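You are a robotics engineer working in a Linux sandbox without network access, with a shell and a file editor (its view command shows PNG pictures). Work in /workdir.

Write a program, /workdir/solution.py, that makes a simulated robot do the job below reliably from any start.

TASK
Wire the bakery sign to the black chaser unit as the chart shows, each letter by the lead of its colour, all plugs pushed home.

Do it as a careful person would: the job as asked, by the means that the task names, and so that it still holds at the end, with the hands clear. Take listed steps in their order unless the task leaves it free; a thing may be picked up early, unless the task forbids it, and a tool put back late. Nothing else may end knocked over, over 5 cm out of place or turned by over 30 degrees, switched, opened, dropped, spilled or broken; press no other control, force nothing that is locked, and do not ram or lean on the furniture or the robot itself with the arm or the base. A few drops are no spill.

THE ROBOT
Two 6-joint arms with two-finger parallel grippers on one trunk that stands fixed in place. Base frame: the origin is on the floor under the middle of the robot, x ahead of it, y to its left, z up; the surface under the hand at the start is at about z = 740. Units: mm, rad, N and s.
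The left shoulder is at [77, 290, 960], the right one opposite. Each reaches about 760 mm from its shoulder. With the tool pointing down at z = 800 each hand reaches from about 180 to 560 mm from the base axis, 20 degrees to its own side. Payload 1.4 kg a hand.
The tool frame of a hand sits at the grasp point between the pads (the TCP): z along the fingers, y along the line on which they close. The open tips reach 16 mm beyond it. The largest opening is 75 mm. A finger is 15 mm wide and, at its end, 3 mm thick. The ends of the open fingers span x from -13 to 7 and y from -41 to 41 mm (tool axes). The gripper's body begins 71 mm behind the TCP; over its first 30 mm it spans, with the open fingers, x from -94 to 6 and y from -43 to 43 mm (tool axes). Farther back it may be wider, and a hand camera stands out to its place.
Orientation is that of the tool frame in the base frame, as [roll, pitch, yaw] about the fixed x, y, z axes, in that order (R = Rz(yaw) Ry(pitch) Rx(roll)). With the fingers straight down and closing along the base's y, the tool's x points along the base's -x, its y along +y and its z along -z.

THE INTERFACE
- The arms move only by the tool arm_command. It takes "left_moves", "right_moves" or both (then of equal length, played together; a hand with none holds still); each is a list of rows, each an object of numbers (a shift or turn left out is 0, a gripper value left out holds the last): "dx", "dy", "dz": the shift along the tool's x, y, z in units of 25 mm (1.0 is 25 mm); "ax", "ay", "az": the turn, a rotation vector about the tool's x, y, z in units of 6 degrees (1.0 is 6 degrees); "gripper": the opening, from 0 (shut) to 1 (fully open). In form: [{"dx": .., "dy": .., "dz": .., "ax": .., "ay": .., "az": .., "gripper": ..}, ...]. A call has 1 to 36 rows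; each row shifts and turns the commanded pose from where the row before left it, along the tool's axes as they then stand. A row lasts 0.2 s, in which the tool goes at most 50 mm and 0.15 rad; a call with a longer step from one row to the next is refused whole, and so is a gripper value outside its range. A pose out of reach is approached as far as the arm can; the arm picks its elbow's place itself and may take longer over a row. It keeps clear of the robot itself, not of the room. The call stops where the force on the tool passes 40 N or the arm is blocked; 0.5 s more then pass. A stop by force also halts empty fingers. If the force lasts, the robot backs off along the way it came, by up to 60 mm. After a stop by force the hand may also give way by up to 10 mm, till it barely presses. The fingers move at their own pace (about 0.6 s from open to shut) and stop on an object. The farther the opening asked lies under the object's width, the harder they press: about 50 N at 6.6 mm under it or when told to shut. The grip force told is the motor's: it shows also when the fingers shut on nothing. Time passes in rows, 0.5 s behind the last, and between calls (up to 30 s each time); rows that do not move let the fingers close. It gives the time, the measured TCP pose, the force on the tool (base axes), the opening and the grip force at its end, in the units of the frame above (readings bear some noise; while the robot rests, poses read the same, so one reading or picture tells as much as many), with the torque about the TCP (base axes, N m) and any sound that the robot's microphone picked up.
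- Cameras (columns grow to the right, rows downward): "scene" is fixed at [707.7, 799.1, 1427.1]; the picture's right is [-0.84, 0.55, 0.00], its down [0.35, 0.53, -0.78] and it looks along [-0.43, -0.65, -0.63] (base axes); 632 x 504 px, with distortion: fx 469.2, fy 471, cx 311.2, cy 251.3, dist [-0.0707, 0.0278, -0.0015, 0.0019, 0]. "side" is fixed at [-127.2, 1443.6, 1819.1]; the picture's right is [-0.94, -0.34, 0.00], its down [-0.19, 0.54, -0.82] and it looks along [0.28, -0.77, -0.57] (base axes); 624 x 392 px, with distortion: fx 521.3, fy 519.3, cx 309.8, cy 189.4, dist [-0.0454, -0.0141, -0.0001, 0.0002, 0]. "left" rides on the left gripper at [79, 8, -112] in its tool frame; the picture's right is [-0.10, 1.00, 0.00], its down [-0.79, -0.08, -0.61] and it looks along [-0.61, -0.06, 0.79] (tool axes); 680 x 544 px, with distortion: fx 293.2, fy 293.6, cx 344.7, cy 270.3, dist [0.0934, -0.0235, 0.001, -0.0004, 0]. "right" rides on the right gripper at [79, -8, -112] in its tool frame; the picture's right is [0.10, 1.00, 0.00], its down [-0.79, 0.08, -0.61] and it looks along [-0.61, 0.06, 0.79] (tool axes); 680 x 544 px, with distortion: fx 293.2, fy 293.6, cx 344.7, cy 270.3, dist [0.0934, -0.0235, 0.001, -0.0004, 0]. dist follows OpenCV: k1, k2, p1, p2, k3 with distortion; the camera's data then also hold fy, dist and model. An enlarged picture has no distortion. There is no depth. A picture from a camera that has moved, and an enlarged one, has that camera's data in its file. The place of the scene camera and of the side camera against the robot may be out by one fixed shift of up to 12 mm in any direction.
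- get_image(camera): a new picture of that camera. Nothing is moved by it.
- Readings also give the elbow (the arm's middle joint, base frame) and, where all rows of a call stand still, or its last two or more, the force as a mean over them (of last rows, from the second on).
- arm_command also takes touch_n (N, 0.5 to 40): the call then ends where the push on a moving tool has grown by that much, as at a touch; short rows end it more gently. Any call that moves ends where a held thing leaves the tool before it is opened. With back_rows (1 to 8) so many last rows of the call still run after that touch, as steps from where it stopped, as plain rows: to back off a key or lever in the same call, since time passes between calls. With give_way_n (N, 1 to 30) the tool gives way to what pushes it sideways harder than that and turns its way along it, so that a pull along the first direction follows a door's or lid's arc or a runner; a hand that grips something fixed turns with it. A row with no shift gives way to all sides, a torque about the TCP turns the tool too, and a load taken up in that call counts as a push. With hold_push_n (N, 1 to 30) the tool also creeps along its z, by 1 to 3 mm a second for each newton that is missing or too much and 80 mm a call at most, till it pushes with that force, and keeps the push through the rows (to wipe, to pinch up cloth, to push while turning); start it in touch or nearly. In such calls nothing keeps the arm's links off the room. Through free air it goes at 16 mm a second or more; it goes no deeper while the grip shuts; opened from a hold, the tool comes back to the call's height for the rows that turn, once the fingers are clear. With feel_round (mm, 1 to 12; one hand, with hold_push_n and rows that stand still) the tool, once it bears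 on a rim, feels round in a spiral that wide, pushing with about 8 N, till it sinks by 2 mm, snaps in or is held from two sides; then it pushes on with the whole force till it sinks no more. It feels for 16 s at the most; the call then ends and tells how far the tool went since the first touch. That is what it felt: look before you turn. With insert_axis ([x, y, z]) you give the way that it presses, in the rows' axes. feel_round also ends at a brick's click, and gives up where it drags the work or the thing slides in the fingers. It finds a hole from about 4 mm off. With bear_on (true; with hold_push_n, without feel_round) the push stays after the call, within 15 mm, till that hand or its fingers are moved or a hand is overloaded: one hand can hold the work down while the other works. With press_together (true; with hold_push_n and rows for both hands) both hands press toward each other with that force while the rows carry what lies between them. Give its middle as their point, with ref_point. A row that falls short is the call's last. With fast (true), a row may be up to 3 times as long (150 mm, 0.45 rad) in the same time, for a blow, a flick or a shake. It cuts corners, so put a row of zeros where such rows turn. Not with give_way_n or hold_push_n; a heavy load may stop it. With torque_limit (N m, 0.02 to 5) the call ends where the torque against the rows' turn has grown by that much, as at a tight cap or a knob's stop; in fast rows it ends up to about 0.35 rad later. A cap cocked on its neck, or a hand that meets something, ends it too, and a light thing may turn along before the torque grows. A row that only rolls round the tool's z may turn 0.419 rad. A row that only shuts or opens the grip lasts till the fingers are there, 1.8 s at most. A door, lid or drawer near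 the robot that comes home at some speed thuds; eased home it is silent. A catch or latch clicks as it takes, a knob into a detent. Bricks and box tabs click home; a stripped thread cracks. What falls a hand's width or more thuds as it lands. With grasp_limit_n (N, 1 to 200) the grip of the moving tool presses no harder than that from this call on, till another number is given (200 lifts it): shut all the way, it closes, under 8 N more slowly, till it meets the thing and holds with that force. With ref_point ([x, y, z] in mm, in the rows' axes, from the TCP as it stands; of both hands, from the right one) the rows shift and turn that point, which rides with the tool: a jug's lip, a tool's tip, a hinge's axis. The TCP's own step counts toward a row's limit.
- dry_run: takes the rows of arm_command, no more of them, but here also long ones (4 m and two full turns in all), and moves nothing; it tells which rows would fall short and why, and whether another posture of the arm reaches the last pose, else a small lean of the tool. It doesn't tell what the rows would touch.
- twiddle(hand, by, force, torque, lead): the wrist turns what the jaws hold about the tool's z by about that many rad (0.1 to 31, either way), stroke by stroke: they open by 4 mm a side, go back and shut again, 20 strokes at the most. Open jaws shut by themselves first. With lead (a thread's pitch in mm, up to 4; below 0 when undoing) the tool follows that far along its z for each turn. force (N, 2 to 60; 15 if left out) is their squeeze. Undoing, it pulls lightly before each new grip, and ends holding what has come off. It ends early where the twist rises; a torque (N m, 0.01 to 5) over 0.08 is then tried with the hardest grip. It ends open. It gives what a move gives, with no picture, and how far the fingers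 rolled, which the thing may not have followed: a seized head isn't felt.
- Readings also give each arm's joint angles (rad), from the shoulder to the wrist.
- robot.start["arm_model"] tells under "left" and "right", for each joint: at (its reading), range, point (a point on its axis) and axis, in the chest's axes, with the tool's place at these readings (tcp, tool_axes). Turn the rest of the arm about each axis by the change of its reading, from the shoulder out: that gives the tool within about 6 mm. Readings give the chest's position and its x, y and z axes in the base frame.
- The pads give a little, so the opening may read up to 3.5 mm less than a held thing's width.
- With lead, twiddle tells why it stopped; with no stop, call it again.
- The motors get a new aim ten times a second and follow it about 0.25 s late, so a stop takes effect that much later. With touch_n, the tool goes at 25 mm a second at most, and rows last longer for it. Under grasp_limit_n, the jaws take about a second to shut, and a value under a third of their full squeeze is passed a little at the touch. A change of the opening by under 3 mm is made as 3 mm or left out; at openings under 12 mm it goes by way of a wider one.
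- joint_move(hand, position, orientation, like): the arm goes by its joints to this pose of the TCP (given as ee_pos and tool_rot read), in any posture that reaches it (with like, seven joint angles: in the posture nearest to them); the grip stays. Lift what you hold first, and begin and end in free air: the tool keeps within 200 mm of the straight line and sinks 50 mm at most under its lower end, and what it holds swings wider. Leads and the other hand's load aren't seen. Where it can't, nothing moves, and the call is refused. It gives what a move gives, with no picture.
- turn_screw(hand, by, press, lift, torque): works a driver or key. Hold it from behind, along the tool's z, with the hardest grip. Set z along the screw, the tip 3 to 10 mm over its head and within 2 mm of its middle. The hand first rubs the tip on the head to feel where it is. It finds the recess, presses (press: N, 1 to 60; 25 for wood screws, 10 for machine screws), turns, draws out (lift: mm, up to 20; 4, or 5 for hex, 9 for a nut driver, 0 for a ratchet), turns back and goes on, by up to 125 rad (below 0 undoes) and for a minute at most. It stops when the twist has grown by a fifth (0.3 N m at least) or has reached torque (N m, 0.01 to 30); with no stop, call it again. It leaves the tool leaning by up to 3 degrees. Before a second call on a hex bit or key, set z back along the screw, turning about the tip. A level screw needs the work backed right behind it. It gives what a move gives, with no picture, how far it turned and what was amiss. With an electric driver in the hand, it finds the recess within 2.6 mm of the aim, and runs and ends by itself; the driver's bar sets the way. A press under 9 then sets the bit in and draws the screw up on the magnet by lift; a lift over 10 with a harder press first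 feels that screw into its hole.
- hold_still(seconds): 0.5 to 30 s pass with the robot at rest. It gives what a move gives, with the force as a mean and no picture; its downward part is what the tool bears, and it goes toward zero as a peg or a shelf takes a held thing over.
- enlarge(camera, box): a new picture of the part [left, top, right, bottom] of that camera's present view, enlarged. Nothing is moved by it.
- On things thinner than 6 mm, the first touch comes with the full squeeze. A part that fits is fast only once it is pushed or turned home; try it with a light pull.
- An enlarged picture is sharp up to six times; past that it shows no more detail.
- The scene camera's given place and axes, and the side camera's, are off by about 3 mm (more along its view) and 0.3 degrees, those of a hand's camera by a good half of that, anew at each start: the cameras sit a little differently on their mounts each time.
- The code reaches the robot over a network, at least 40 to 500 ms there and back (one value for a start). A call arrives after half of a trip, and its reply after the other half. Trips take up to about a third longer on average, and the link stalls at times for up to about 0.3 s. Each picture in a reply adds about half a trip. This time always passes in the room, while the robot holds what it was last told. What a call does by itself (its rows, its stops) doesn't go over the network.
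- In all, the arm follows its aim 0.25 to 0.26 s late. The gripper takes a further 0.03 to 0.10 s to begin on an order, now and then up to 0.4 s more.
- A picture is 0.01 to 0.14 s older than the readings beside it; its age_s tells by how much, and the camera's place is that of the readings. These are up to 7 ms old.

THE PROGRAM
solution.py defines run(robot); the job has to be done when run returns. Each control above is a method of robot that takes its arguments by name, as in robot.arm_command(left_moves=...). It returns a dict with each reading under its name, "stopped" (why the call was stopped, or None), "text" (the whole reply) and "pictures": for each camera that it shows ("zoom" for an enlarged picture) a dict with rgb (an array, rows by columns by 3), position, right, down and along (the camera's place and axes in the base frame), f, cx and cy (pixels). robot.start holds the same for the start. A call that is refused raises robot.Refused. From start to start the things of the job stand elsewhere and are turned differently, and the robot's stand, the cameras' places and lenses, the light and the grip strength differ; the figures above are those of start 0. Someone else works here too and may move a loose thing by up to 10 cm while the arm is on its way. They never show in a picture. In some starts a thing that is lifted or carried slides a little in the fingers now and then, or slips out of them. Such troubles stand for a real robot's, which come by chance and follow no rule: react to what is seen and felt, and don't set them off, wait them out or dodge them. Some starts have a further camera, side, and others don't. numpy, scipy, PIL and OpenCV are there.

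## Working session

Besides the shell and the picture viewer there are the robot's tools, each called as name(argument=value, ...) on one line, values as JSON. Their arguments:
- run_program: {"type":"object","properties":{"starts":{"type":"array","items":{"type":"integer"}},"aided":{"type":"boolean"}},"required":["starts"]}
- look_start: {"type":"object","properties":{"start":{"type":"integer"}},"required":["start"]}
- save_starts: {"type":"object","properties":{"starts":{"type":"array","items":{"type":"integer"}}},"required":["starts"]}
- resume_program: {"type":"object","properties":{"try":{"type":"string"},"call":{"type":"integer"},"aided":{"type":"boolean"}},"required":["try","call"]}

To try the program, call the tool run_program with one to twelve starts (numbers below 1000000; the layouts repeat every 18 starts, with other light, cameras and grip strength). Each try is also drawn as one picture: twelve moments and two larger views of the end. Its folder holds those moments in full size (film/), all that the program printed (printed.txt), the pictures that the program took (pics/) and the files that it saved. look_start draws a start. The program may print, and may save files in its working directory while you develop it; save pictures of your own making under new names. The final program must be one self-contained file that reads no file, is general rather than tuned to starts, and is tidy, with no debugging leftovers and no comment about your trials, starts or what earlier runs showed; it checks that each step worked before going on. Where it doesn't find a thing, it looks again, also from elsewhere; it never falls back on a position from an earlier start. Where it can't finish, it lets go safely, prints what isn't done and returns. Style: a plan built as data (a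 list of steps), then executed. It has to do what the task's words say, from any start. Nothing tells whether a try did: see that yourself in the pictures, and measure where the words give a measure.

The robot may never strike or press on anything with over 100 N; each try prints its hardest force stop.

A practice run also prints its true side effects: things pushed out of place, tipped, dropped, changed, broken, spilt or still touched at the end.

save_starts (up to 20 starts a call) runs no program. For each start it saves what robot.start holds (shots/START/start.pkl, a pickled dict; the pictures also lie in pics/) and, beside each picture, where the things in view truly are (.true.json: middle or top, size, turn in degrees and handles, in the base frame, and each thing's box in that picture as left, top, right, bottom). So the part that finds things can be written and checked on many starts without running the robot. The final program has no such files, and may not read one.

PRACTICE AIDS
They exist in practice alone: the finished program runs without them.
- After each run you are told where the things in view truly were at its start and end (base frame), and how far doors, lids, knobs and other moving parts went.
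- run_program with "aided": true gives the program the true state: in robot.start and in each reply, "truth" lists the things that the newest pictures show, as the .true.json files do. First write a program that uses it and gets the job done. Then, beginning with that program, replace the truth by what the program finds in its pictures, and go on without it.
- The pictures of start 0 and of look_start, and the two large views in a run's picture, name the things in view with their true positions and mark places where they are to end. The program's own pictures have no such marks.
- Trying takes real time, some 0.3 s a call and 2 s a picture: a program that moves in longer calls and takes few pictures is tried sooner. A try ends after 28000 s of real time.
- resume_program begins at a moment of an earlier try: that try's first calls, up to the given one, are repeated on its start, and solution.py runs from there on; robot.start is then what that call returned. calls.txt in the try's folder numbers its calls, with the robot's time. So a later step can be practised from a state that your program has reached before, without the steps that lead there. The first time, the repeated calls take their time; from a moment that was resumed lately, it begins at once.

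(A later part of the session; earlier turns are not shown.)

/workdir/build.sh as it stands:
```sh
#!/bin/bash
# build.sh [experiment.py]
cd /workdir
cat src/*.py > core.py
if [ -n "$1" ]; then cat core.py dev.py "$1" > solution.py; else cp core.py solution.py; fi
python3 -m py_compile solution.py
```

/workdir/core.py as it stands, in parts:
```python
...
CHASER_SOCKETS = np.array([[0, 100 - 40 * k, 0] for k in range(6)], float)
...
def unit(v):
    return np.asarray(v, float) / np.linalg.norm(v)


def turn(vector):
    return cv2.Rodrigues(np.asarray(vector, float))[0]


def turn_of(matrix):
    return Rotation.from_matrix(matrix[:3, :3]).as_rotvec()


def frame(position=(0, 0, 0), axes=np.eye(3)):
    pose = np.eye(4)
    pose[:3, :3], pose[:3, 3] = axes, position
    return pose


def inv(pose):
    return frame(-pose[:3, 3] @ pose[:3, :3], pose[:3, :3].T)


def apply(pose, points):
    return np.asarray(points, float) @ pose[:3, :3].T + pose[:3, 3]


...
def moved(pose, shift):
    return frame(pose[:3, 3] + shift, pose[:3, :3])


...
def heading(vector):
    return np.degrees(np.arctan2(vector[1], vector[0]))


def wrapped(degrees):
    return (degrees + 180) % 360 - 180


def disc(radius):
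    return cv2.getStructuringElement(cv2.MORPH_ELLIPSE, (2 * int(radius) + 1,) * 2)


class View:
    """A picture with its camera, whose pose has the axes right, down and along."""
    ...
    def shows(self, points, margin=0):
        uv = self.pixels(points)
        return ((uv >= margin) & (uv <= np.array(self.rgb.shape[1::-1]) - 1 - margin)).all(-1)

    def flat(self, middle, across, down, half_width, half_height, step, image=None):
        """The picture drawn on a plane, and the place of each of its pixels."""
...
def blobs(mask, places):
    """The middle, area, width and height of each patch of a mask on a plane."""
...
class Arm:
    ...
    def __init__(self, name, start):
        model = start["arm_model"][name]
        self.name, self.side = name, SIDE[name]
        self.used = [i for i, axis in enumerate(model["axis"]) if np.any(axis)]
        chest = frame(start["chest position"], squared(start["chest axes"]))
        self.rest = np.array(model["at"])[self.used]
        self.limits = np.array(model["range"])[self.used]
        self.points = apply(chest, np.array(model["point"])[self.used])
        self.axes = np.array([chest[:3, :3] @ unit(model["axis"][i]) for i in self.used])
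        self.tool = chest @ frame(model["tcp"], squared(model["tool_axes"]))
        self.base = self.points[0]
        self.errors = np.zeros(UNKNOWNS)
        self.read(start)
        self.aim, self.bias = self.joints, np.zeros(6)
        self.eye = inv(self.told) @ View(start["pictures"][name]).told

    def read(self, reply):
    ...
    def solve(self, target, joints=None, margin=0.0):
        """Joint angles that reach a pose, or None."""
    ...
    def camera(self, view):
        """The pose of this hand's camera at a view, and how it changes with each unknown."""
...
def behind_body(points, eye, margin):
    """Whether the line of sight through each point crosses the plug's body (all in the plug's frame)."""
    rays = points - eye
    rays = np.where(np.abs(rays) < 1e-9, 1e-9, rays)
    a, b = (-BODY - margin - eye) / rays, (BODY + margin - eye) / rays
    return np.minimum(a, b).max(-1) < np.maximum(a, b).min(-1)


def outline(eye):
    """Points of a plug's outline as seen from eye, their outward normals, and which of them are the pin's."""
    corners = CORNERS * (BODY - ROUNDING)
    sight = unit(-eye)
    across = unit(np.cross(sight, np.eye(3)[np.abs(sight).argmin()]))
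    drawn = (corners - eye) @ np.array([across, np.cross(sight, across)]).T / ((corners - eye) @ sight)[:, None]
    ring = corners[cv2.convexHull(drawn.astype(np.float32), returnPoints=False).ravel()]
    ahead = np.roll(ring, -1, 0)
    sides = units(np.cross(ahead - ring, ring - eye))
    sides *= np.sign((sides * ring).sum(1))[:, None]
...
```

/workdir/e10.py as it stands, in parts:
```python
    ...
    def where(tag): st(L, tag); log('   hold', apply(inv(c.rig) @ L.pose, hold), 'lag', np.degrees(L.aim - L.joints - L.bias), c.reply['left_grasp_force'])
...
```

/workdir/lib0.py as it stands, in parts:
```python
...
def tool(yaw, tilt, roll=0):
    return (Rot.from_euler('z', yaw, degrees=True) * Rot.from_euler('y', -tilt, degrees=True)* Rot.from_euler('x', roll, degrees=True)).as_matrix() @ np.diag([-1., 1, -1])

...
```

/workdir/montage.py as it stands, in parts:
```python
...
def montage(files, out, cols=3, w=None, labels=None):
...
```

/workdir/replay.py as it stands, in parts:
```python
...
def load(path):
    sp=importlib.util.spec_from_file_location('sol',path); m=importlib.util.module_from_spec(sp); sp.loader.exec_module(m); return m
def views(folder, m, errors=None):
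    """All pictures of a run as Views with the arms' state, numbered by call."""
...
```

View /workdir/v/m.png

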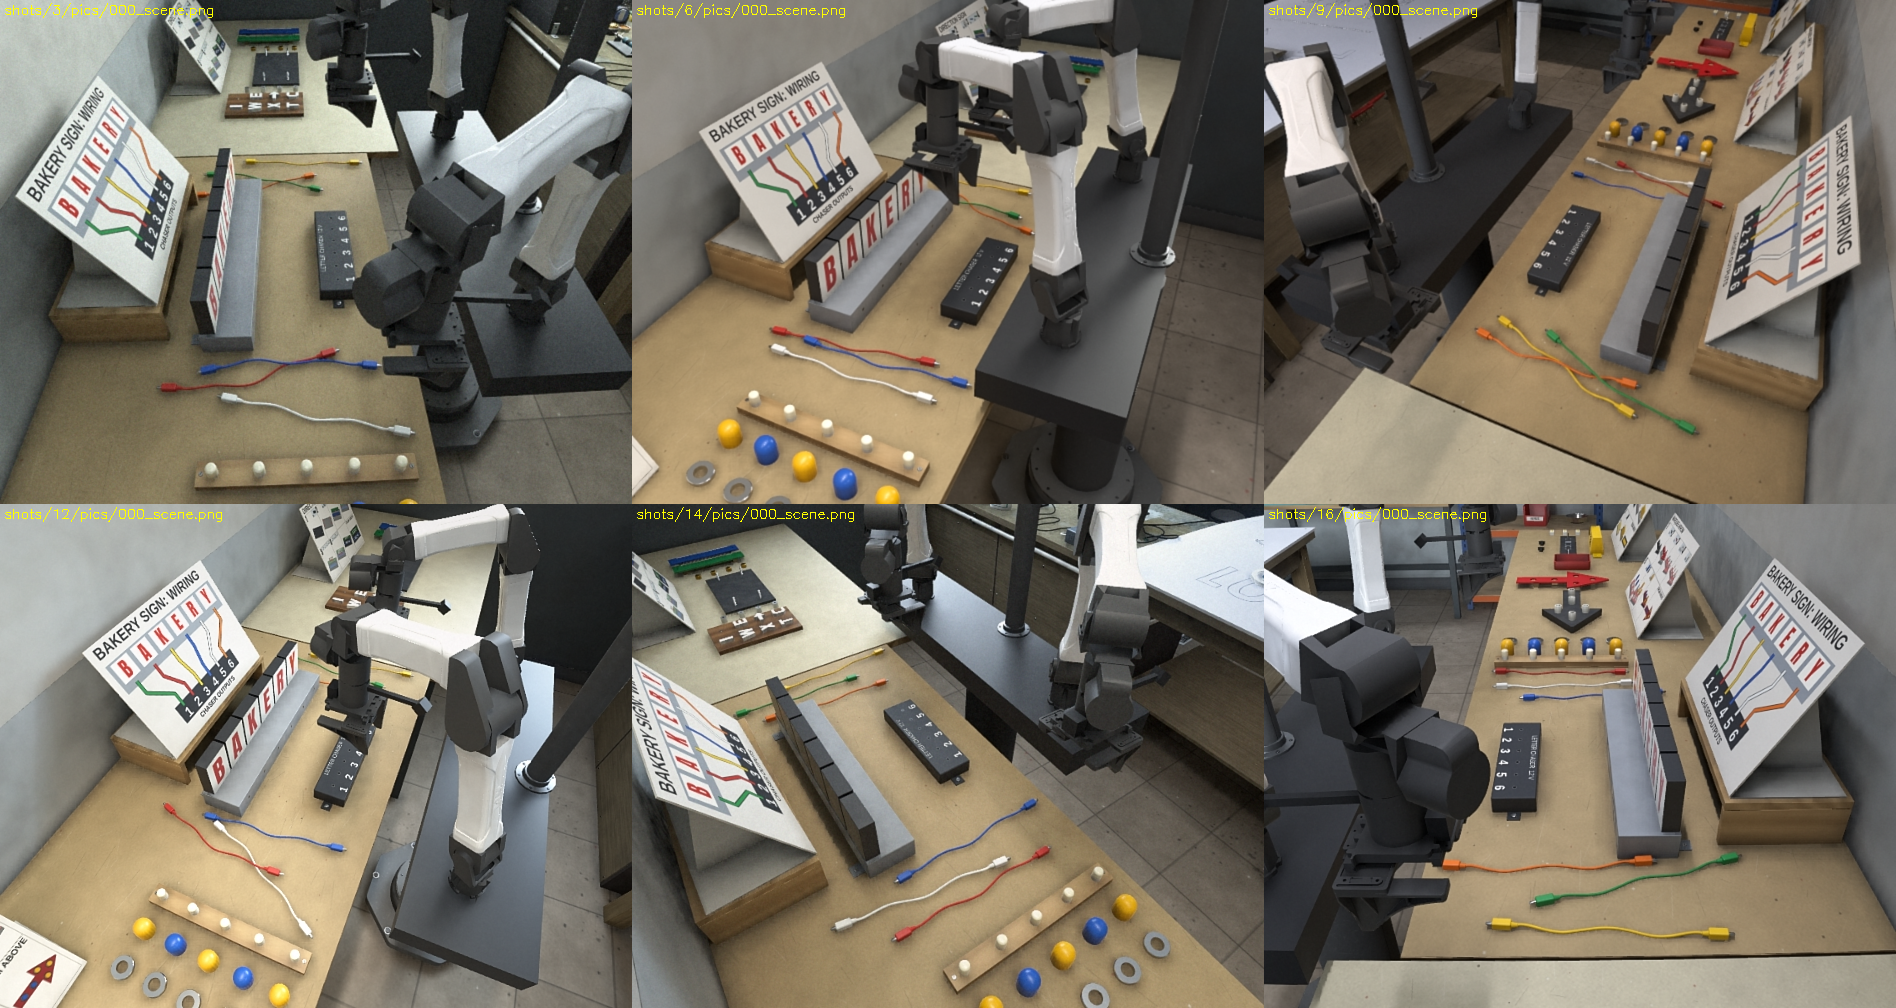

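```bash
cd /workdir; cat > src/40_plug.py <<'E'

# ---------------------------------------------------------------- a plug, and its pose from its colour and outline

# A plug's frame lies amid its body: x toward the pin, y and z across the flats.
BODY = np.array([14.0, 6.5, 6.5])
ROUNDING = 2.0
PIN_END, PIN_RADIUS, PIN_NOSE = 23.0, 2.75, 1.8
RELIEF_END, RELIEF_RADII = -23.0, (4.0, 2.8)
CORNERS = np.array([[i, j, k] for i in (-1, 1) for j in (-1, 1) for k in (-1, 1)], float)
BENCH_TONE = np.array([1.14, 1.0, 0.74])
HUES = {"red": (0, 11), "orange": (24, 9), "yellow": (48, 11), "green": (137, 35), "blue": (221, 25)}
COLOURS = list(HUES) + ["white"]


def units(vectors):
    return vectors / np.linalg.norm(vectors, axis=-1, keepdims=True)


def ramp(values, low, high):
    return np.clip((values - low) / (high - low), 0, 1)


def bench_colour(rgb):
    """The colour that the bench top has in a picture."""
    pixels = rgb[::3, ::3].reshape(-1, 3).astype(np.float32)
    ratios = pixels / (pixels[:, 1:2] + 1) / BENCH_TONE
    tan = (np.abs(ratios - 1).max(1) < 0.14) & (pixels[:, 1] > 60)
    return np.median(pixels[tan], axis=0) if tan.sum() > 200 else 150 * BENCH_TONE


def tint(view, colour):
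    """For each pixel how well it fits a lead's colour, from 0 to 1."""
    rgb = cv2.GaussianBlur(view.rgb.astype(np.float32), (0, 0), 0.7) * view.arm.balance.astype(np.float32)
    hue, strength, value = cv2.split(cv2.cvtColor(rgb, cv2.COLOR_RGB2HSV))
    light = value / np.float32((bench_colour(view.rgb) * view.arm.balance).max())
    if colour == "white":
        return ramp(strength, 0.26, 0.16) * ramp(light, 0.5, 0.8)
    middle, width = HUES[colour]
    least = 0.45 if colour in ("orange", "yellow") else 0.25
    vivid = np.maximum(ramp(strength, least, least + 0.2), ramp(strength * light, least, least + 0.25))
    return ramp(np.abs(wrapped(hue - middle)), 1.4 * width, 0.8 * width) * vivid * ramp(value, 12, 30)


def sample(image, pixels):
    table = pixels.reshape(-1, pixels.shape[-2], 2).astype(np.float32)
    return cv2.remap(image, table, None, cv2.INTER_LINEAR, borderMode=cv2.BORDER_REPLICATE).astype(np.float32)


def behind_body(points, eye, margin):
    """Whether the line of sight through each point crosses the plug's body (all in the plug's frame)."""
    rays = points - eye
    rays = np.where(np.abs(rays) < 1e-9, 1e-9, rays)
    a, b = (-BODY - margin - eye) / rays, (BODY + margin - eye) / rays
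    return np.minimum(a, b).max(-1) < np.maximum(a, b).min(-1)


def outline(eye):
    """Points of a plug's outline as seen from eye, their outward normals, and which of them are the pin's."""
    corners = CORNERS * (BODY - ROUNDING)
    sight = unit(-eye)
    across = unit(np.cross(sight, np.eye(3)[np.abs(sight).argmin()]))
    drawn = (corners - eye) @ np.array([across, np.cross(sight, across)]).T / ((corners - eye) @ sight)[:, None]
    ring = corners[cv2.convexHull(drawn.astype(np.float32), returnPoints=False).ravel()]
    ahead = np.roll(ring, -1, 0)
    sides = units(np.cross(ahead - ring, ring - eye))
    sides *= np.sign((sides * ring).sum(1))[:, None]
    side = unit(np.cross(X, eye))
    points, normals = [], []
    for a, b, normal, before in zip(ring, ahead, sides, np.roll(sides, 1, 0)):
        shares = np.linspace(0, 1, int(np.linalg.norm(np.cross(b - a, sight)) / 1.2) + 2)
        for place, out in [(a, unit(normal + before))] + [(a + share * (b - a), normal) for share in shares]:
            place = place + ROUNDING * out
            if place[0] > 0 or abs(out[0]) < 0.3 or abs(side @ place) > RELIEF_RADII[0] + 0.6:
                points.append(place)
                normals.append(out)
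    body = len(points)
    for sign in (-1, 1):
        for x in np.arange(RELIEF_END + 1, -BODY[0], 1.2):
            points.append(X * x + sign * side * np.interp(-x, (BODY[0], -RELIEF_END), RELIEF_RADII))
            normals.append(sign * side)
    relief = len(points)
    for sign in (-1, 1):
        for x in np.arange(BODY[0] + 1, PIN_END - 1.5, 1.0):
            points.append(X * x + sign * side * PIN_RADIUS)
            normals.append(sign * side)
    out = unit(np.cross(side, X * PIN_END - eye))
    out *= np.sign(out[0])
    for swing in (-0.5, -0.25, 0, 0.25, 0.5):
        normal = unit(out + swing * side)
        points.append(X * (PIN_END - PIN_RADIUS + PIN_NOSE * 0.5) + normal * (PIN_RADIUS - PIN_NOSE * 0.5)
                      + (normal - X * normal[0]) * PIN_NOSE * 0.5)
        normals.append(normal)
    points, normals, index = np.array(points), np.array(normals), np.arange(len(points))
    free = (index < body) | ~behind_body(points, eye, 0.0)
    return points[free], normals[free], (index >= relief)[free]


def match_plug(view, tinted, pose, shifts, band):
    """The best of some shifts of a pose by where the plug's colour ends, and its score."""
    points, normals, pin = outline(apply(inv(pose), view.pose[:3, 3]))
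    points, normals = points[~pin], normals[~pin]
    lengthwise = np.abs(normals[:, 0]) > 0.5
    weights = np.where(lengthwise, 0.45 / lengthwise.sum(), 0.55 / (~lengthwise).sum())
    stem = np.outer([-20, -23, -26, 22, 25, 28], X)
    probes = np.vstack([points - band * normals, points + band * normals, stem])
    weights = np.r_[weights, -weights, np.sign(stem[:, 0]) * -0.08]
    scores = sample(tinted, view.pixels(apply(pose, probes) + shifts[:, None])) @ weights / 1.24
    return float(scores.max()), moved(pose, shifts[scores.argmax()])


def edge_offsets(view, tinted, points, normals, pin, reach):
    """How far along each normal the plug's edge lies (mm), and how sharp it is."""
    rays = points - view.pose[:3, 3]
    pixel = np.linalg.norm(rays.mean(0)) / view.lens[0, 0]
    steps = np.arange(-reach - 3 * pixel, reach + 3 * pixel, pixel / 2)
    along = units(np.cross(normals, rays))
    lines = shares = 0
    for shift in (-0.3, 0, 0.3):
        pixels = view.pixels((points + shift * along)[:, None] + steps[None, :, None] * normals[:, None])
        lines, shares = lines + sample(view.rgb, pixels) / 3, shares + sample(tinted, pixels) / 3
    slope = np.linalg.norm(gaussian_filter1d(lines, 2.4, axis=1, order=1), axis=2)
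    slope /= np.sqrt(gaussian_filter1d(lines.mean(2), 4, axis=1) + 20)
    fall = np.clip(-12 * gaussian_filter1d(shares, 5, axis=1, order=1), 0.05, 1)
    gate = np.where(pin[:, None], 1.0, fall)
    best = (slope * gate * np.exp(-0.5 * (steps / reach) ** 2))[:, 1:-1].argmax(1) + 1
    rows = np.arange(len(best))
    a, b, c = (slope[rows, best + k] for k in (-1, 0, 1))
    fraction = np.clip((a - c) / np.minimum(2 * (a - 2 * b + c), -1e-6), -1, 1)
    return steps[best] + fraction * pixel / 2, b * gate[rows, best] * view.shows(points, 4)


def fit_plug(view, tinted, guess, spread, reaches=(1.5, 1.0, 0.6, 0.4, 0.4)):
    """The plug's pose near a guess that fits the edges in a view, and the share of its outline that was found."""
    pose = guess
    for reach in reaches:
        points, normals, pin = outline(apply(inv(pose), view.pose[:3, 3]))
        misses, sharp = edge_offsets(view, tinted, apply(pose, points), normals @ pose[:3, :3].T, pin, reach)
        slopes, weights = np.c_[np.cross(points, normals), normals], ramp(sharp, 0.03, 0.15)
        gone = np.r_[turn_of(inv(guess) @ pose), apply(inv(guess), pose[:3, 3])]
        change = np.zeros(6)
        for scale in (1.0, 0.5, 0.25, 0.2, 0.2):
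            trust = weights / (1 + ((misses - slopes @ change) / (scale * max(reach, 0.7))) ** 2) / (0.3 * reach) ** 2
            change = np.linalg.solve(slopes.T @ (slopes * trust[:, None]) + np.diag(spread ** -2.0),
                                     slopes.T @ (trust * misses) - gone / spread ** 2)
        pose = pose @ frame(change[3:], turn(change[:3]))
    return float(np.mean((weights > 0.2) & (np.abs(misses - slopes @ change) < 0.3))), pose


def grid(first, second, reach, step):
    steps = np.arange(-reach, reach + step / 2, step)
    return (steps[:, None, None] * first + steps[None, :, None] * second).reshape(-1, 3)


def lying(place, direction):
    """A plug that lies flat with its pin toward a direction (degrees)."""
    return frame(place, turn(Z * np.radians(direction)))


def held(x, z, angle):
    """A plug between the pads, in the tool's frame; its pin is turned from the fingers' way toward the camera."""
    return frame([x, 0, z], turn(Y * np.radians(angle - 90)))


def held_angle(hold):
    return np.degrees(np.arctan2(hold[0, 0], hold[2, 0]))


def lying_plugs(view, colour, height):
    """The plugs of a colour that a view shows lying at a height, as (score, pose), the best first."""
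    tinted = tint(view, colour)
    below = np.r_[view.pose[:2, 3], height]
    image, places = view.flat(below, X, Y, 330, 330, 1.0, tinted)
    body = cv2.erode(cv2.blur(image, (3, 3)), disc(3)) > 0.4
    found = []
    for place, area, width, length in blobs(body, places):
        if 25 < area < 900 and max(width, length) < 70:
            shifts = grid(X, Y, 2 * (max(width, length) // 6 + 2), 2)
            score, pose = max((match_plug(view, tinted, lying(place, d), shifts, 2.0) for d in range(0, 360, 12)),
                              key=lambda match: match[0])
            finer = [lying(pose[:3, 3], heading(pose[:3, 0]) + d) for d in (-6, -3, 0, 3, 6)]
            found.append(max((match_plug(view, tinted, p, grid(X, Y, 2, 0.7), 1.8) for p in finer), key=lambda m: m[0]))
    return sorted(found, key=lambda match: -match[0])


def held_plug(view, colour, tool, guess, swing, reach):
    """The pose in the tool's frame of a held plug that may be swing degrees and reach mm off a guess."""
    tinted = tint(view, colour)
    sight = unit(apply(tool, guess[:3, 3]) - view.pose[:3, 3])
    shifts = grid(unit(np.cross(tool[:3, 1], sight)), 2 * sight, reach, 0.7)
    shifts = shifts[np.abs(shifts @ sight) <= reach]
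    fits = []
    for angle in held_angle(guess) + np.arange(-swing, swing + 1, 8):
        score, pose = match_plug(view, tinted, tool @ held(*guess[[0, 2], 3], angle), shifts, 0.8)
        quality, pose = fit_plug(view, tinted, pose, np.array([0.02, 0.1, 0.03, 3, 0.7, 3]))
        fits.append((quality + score, quality, inv(tool) @ pose))
    return max(fits, key=lambda fit: fit[0])[1:]
E
python3 - <<'E'
s=open('/workdir/src/30_arm.py').read()
s=s.replace('''        self.eye = inv(self.told) @ View(start["pictures"][name]).told
''','''        self.first = View(start["pictures"][name])
        self.eye = inv(self.told) @ self.first.told
        bench = bench_colour(self.first.rgb)
        self.balance = BENCH_TONE * bench[1] / bench
''')
open('/workdir/src/30_arm.py','w').write(s)
E
./build.sh; cat > a12.py <<'E'
import pickle, numpy as np, cv2, replay, montage, time
np.set_printoptions(precision=2,suppress=True,linewidth=200)
m=replay.load('core.py'); cal=pickle.load(open('runs/004_start0/cal.pkl','rb')); rig,errors=cal['rig'],cal['errors']
def draw(v,pose,r=14):
    im=np.ascontiguousarray(v.rgb[...,::-1]); p,n,pin=m.outline(m.apply(m.inv(pose),v.pose[:3,3]))
    for uv,k in zip(v.pixels(m.apply(pose,p)),pin): cv2.circle(im,tuple(int(x*8) for x in uv),r,(255,0,255) if k else (0,255,255),-1,cv2.LINE_AA,3)
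    return im
def desc(H): return '%s g %.1f yaw %.1f tip %s'%(H[:3,3],m.held_angle(H),np.degrees(H[1,0]),m.apply(H,[m.PIN_END,0,0]))
if __name__=='__main__':
    ims=[]
    for run,ids in (('013',(48,59,62,66)),('017',(75,85,94,103))):
        V=replay.views('runs/%s_start0'%run,m,errors)
        for i in ids:
            v=V[i]; T=v.tools['left']; t=time.time()
            q,H=m.held_plug(v,'blue',T,m.held(5,11,90) if i==48 else m.held(-3,18,35),16 if i==48 else 40,10)
            print(run,i,round(q,2),desc(H),round(time.time()-t,2)); ims.append(draw(v,T@H))
    montage.montage(ims,'v/m.png',4,470,[str(i) for i in range(len(ims))])
E
python3 a12.py
```

```text
013 48 0.82 [ 5.4   0.07 13.82] g 93.1 yaw 0.6 tip [28.37  0.3  12.55] 0.1
013 59 0.78 [-12.33  -0.37  30.39] g 25.3 yaw 0.6 tip [-2.51 -0.12 51.19] 0.18
013 62 0.78 [-9.17 -0.29 25.48] g 24.6 yaw 0.0 tip [ 0.42 -0.28 46.39] 0.2
013 66 0.8 [-12.55  -0.5   30.76] g 26.0 yaw 0.0 tip [-2.48 -0.49 51.44] 0.19
017 75 0.8 [-9.77 -0.82 30.83] g -0.8 yaw -0.7 tip [-10.09  -1.08  53.82] 0.2
017 85 0.75 [-9.03 -0.86 29.68] g 2.4 yaw -0.7 tip [-8.05 -1.12 52.66] 0.19
017 94 0.78 [-9.6  -1.19 30.24] g 3.4 yaw -0.5 tip [-8.26 -1.39 53.2 ] 0.19
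017 103 0.68 [-9.51 -0.7  24.96] g 27.2 yaw 0.7 tip [ 0.99 -0.43 45.42] 0.19
```

View /workdir/v/m.png

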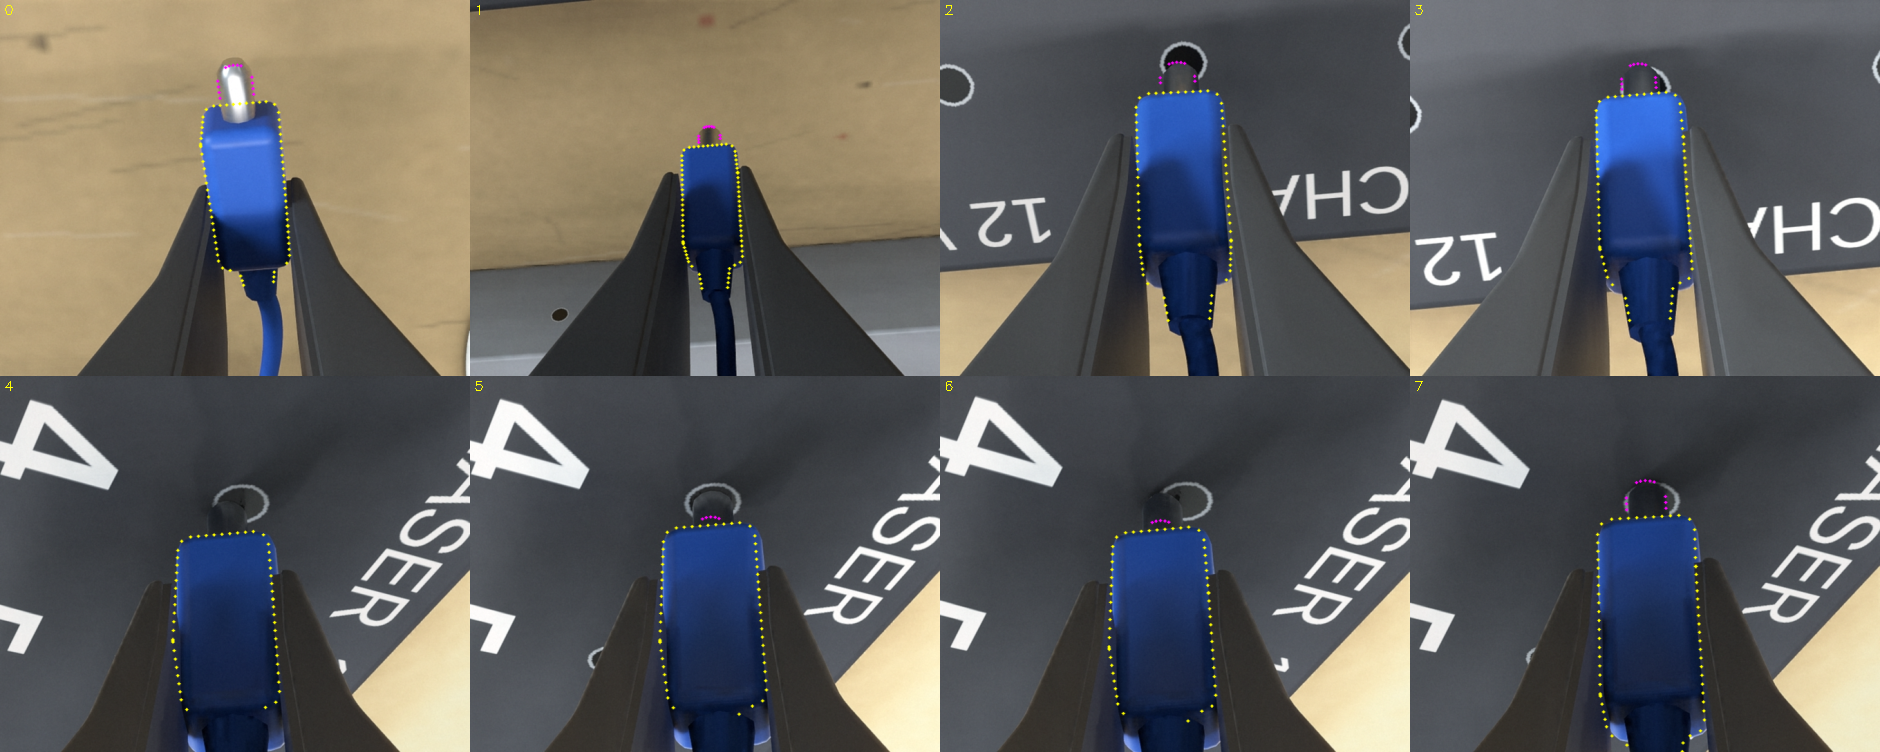

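```bash
cd /workdir; cat > a13.py <<'E'
from a12 import *
ims=[]
def crop(v,pose,pt,mm=9,k=4):
    uv=v.pixels(m.apply(pose,pt)); s=v.lens[0,0]/np.linalg.norm(pose[:3,3]-v.pose[:3,3]); h=int(mm*s)
    big=cv2.getRectSubPix(np.ascontiguousarray(v.rgb[...,::-1]),(2*h+1,2*h+1),tuple(map(float,uv))); k=460/(2*h+1); big=cv2.resize(big,(460,460),interpolation=cv2.INTER_CUBIC)
    p,n,pin=m.outline(m.apply(m.inv(pose),v.pose[:3,3]))
    for q,kk in zip((v.pixels(m.apply(pose,p))-uv)*k+229.5,pin): cv2.circle(big,tuple(int(x*8) for x in q),16,(255,0,255) if kk else (0,255,255),-1,cv2.LINE_AA,3)
    return big
V=replay.views('runs/013_start0',m,errors); v=V[40]; t=m.tint(v,'blue')
q,P=m.fit_plug(v,t,m.lying([315,289.9,746.3],184),np.array([.01,.01,.1,3,3,3]),(3,2,1,.6,.4,.4)); print(q,P[:3,3])
ims+=[crop(v,P,[17,0,0],11),crop(v,P,[-17,0,0],11)]
V=replay.views('runs/014_start0',m,errors); v=V[66]; T=V[67].tools['left']; t=m.tint(v,'blue')
H=m.held(-6,19.1,21)
s,P=m.match_plug(v,t,T@H,m.grid(m.X,m.Z,6,.5),.8); q,P=m.fit_plug(v,t,P,np.array([.03,.1,.03,3,3,3])); print(q,desc(m.inv(T)@P))
ims+=[crop(v,P,[17,0,0],11)]
V=replay.views('runs/019_start0',m,errors); v=V[max(V)]; t=m.tint(v,'blue')
S=rig@m.frame(m.CHASER_SOCKETS[3]+[0,0,14],m.turn(m.Z*np.radians(-60))@np.array([-m.Z,m.Y,m.X]).T)
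s,P=m.match_plug(v,t,S,m.grid(m.X,m.Z,6,.5),.8); q,P=m.fit_plug(v,t,P,np.array([.1,.1,.1,3,3,3])); print(q,P[:3,3]-S[:3,3],np.degrees(m.turn_of(m.inv(S)@P)))
ims+=[crop(v,P,[-15,0,0],13)]
montage.montage(ims,'v/m.png',4,460,[str(i) for i in range(len(ims))])
E
python3 a13.py
```

```text
0.8620689655172413 [317.17 289.65 742.17]
0.6702127659574468 [-4.39  0.55 19.88] g 19.9 yaw -4.3 tip [ 3.42 -1.19 41.44]
0.7634408602150538 [-0.91  3.79 -1.8 ] [ 3.89  1.38 -0.28]
```

View /workdir/v/m.png

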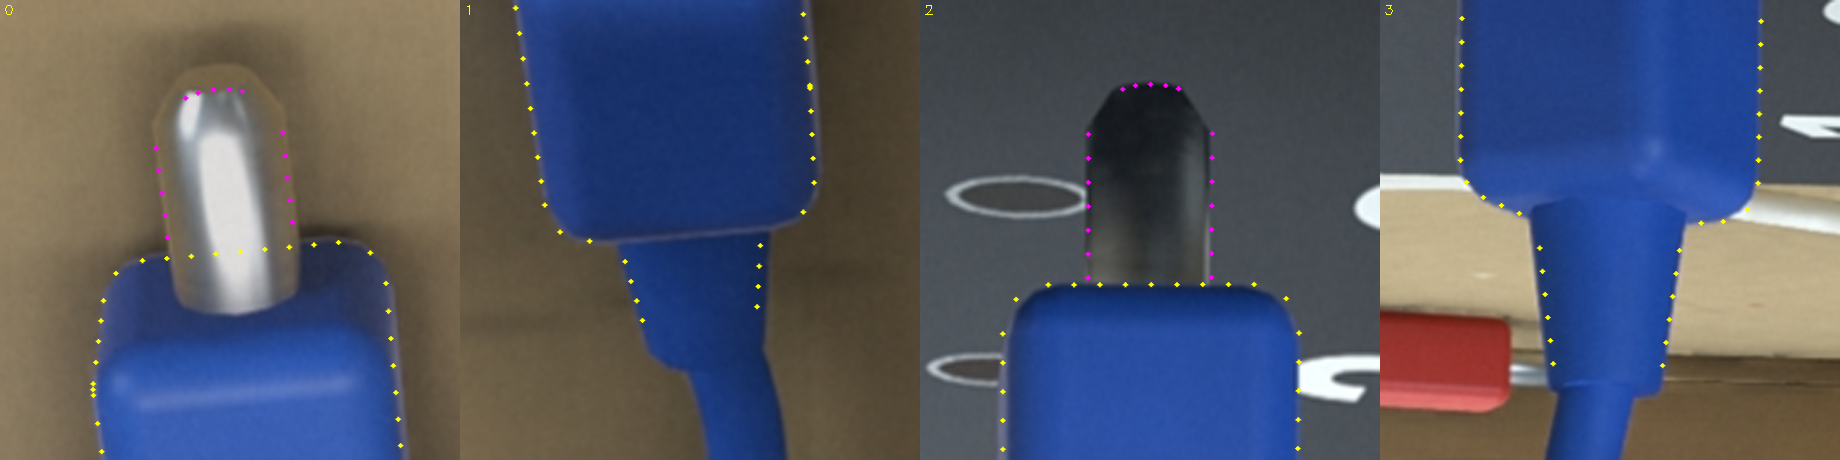

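```bash
cd /workdir; python3 - <<'E'
s=open('src/40_plug.py').read()
s=s.replace('''BODY = np.array([14.0, 6.5, 6.5])
ROUNDING = 2.0
PIN_END, PIN_RADIUS, PIN_NOSE = 23.0, 2.75, 1.8
RELIEF_END, RELIEF_RADII = -23.0, (4.0, 2.8)''','''BODY = np.array([13.9, 6.37, 6.37])
ROUNDING = 2.2
PIN_END, PIN_RADIUS = 23.0, 2.7
PIN_RINGS = np.array([[20.8, PIN_RADIUS], [PIN_END, 1.35]])
RELIEF_END, RELIEF_RADII = -23.0, (4.25, 3.0)''')
s=s.replace("np.arange(BODY[0] + 1, PIN_END - 1.5, 1.0)","np.arange(BODY[0] + 1, PIN_RINGS[0, 0], 1.0)")
a=s.index("    for swing in (-0.5"); b=s.index("    points, normals, index =")
s=s[:a]+'''    for swing in (-1.2, -0.6, -0.3, -0.1, 0.1, 0.3, 0.6, 1.2):
        normal = unit(out + swing * side)
        outward = normal - X * normal[0]
        x, radius = PIN_RINGS[(PIN_RINGS @ [normal[0], np.linalg.norm(outward)]).argmax()]
        points.append(X * x + radius * unit(outward))
        normals.append(normal)
'''+s[b:]
s=s.replace("def fit_plug(view, tinted, guess, spread, reaches=(1.5, 1.0, 0.6, 0.4, 0.4)):","def fit_plug(view, tinted, guess, spread, reaches=(1.5, 1.0, 0.6, 0.4, 0.4), tool=None):")
s=s.replace('''        misses, sharp = edge_offsets(''','''        if tool is not None:
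            seen = ~beside_pads(apply(inv(tool) @ pose, points), apply(inv(tool), view.pose[:3, 3]))
            points, normals, pin = points[seen], normals[seen], pin[seen]
        misses, sharp = edge_offsets(''')
s=s.replace('''def fit_plug(''','''def beside_pads(points, eye):
    """Which points of a held plug's outline the fingers may cover (all in the tool's frame)."""
    corner = np.array([6.5, 0, 17]) - eye
    return (np.cross(corner, points - eye)[:, 1] < 0) & (np.abs(points[:, 1]) > 5)


def fit_plug(''')
s=s.replace("quality, pose = fit_plug(view, tinted, pose, np.array([0.02, 0.1, 0.03, 3, 0.7, 3]))","quality, pose = fit_plug(view, tinted, pose, np.array([0.01, 0.1, 0.01, 3, 0.7, 3]), tool=tool)")
open('src/40_plug.py','w').write(s)
E
./build.sh; python3 a13.py; python3 a12.py
```

```text
0.813953488372093 [316.57 289.74 744.28]
0.7127659574468085 [-4.5  -0.38 19.68] g 20.1 yaw -1.3 tip [ 3.42 -0.88 41.27]
0.8111111111111111 [-0.69  0.48 -1.08] [ 0.37  1.74 -0.28]
013 48 0.85 [ 6.29  0.24 12.88] g 97.2 yaw 0.1 tip [29.11  0.3   9.99] 0.11
013 59 1.0 [-6.92  0.37 21.25] g 21.9 yaw 0.1 tip [ 1.66  0.43 42.6 ] 0.19
013 62 0.95 [-0.7   0.75 14.79] g 2.7 yaw -0.4 tip [ 0.37  0.57 37.76] 0.2
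013 66 1.0 [-6.22  0.47 19.98] g 21.8 yaw 0.1 tip [ 2.33  0.52 41.33] 0.19
017 75 0.88 [-2.77  0.29 17.23] g 1.8 yaw 0.1 tip [-2.05  0.34 40.21] 0.18
017 85 0.81 [-2.8   0.14 18.  ] g 3.2 yaw -0.2 tip [-1.52  0.05 40.96] 0.2
017 94 0.91 [-3.03 -0.09 18.33] g 2.7 yaw -0.4 tip [-1.94 -0.24 41.3 ] 0.19
017 103 0.88 [-3.96 -0.16 19.93] g 3.0 yaw 0.1 tip [-2.75 -0.1  42.9 ] 0.19
```

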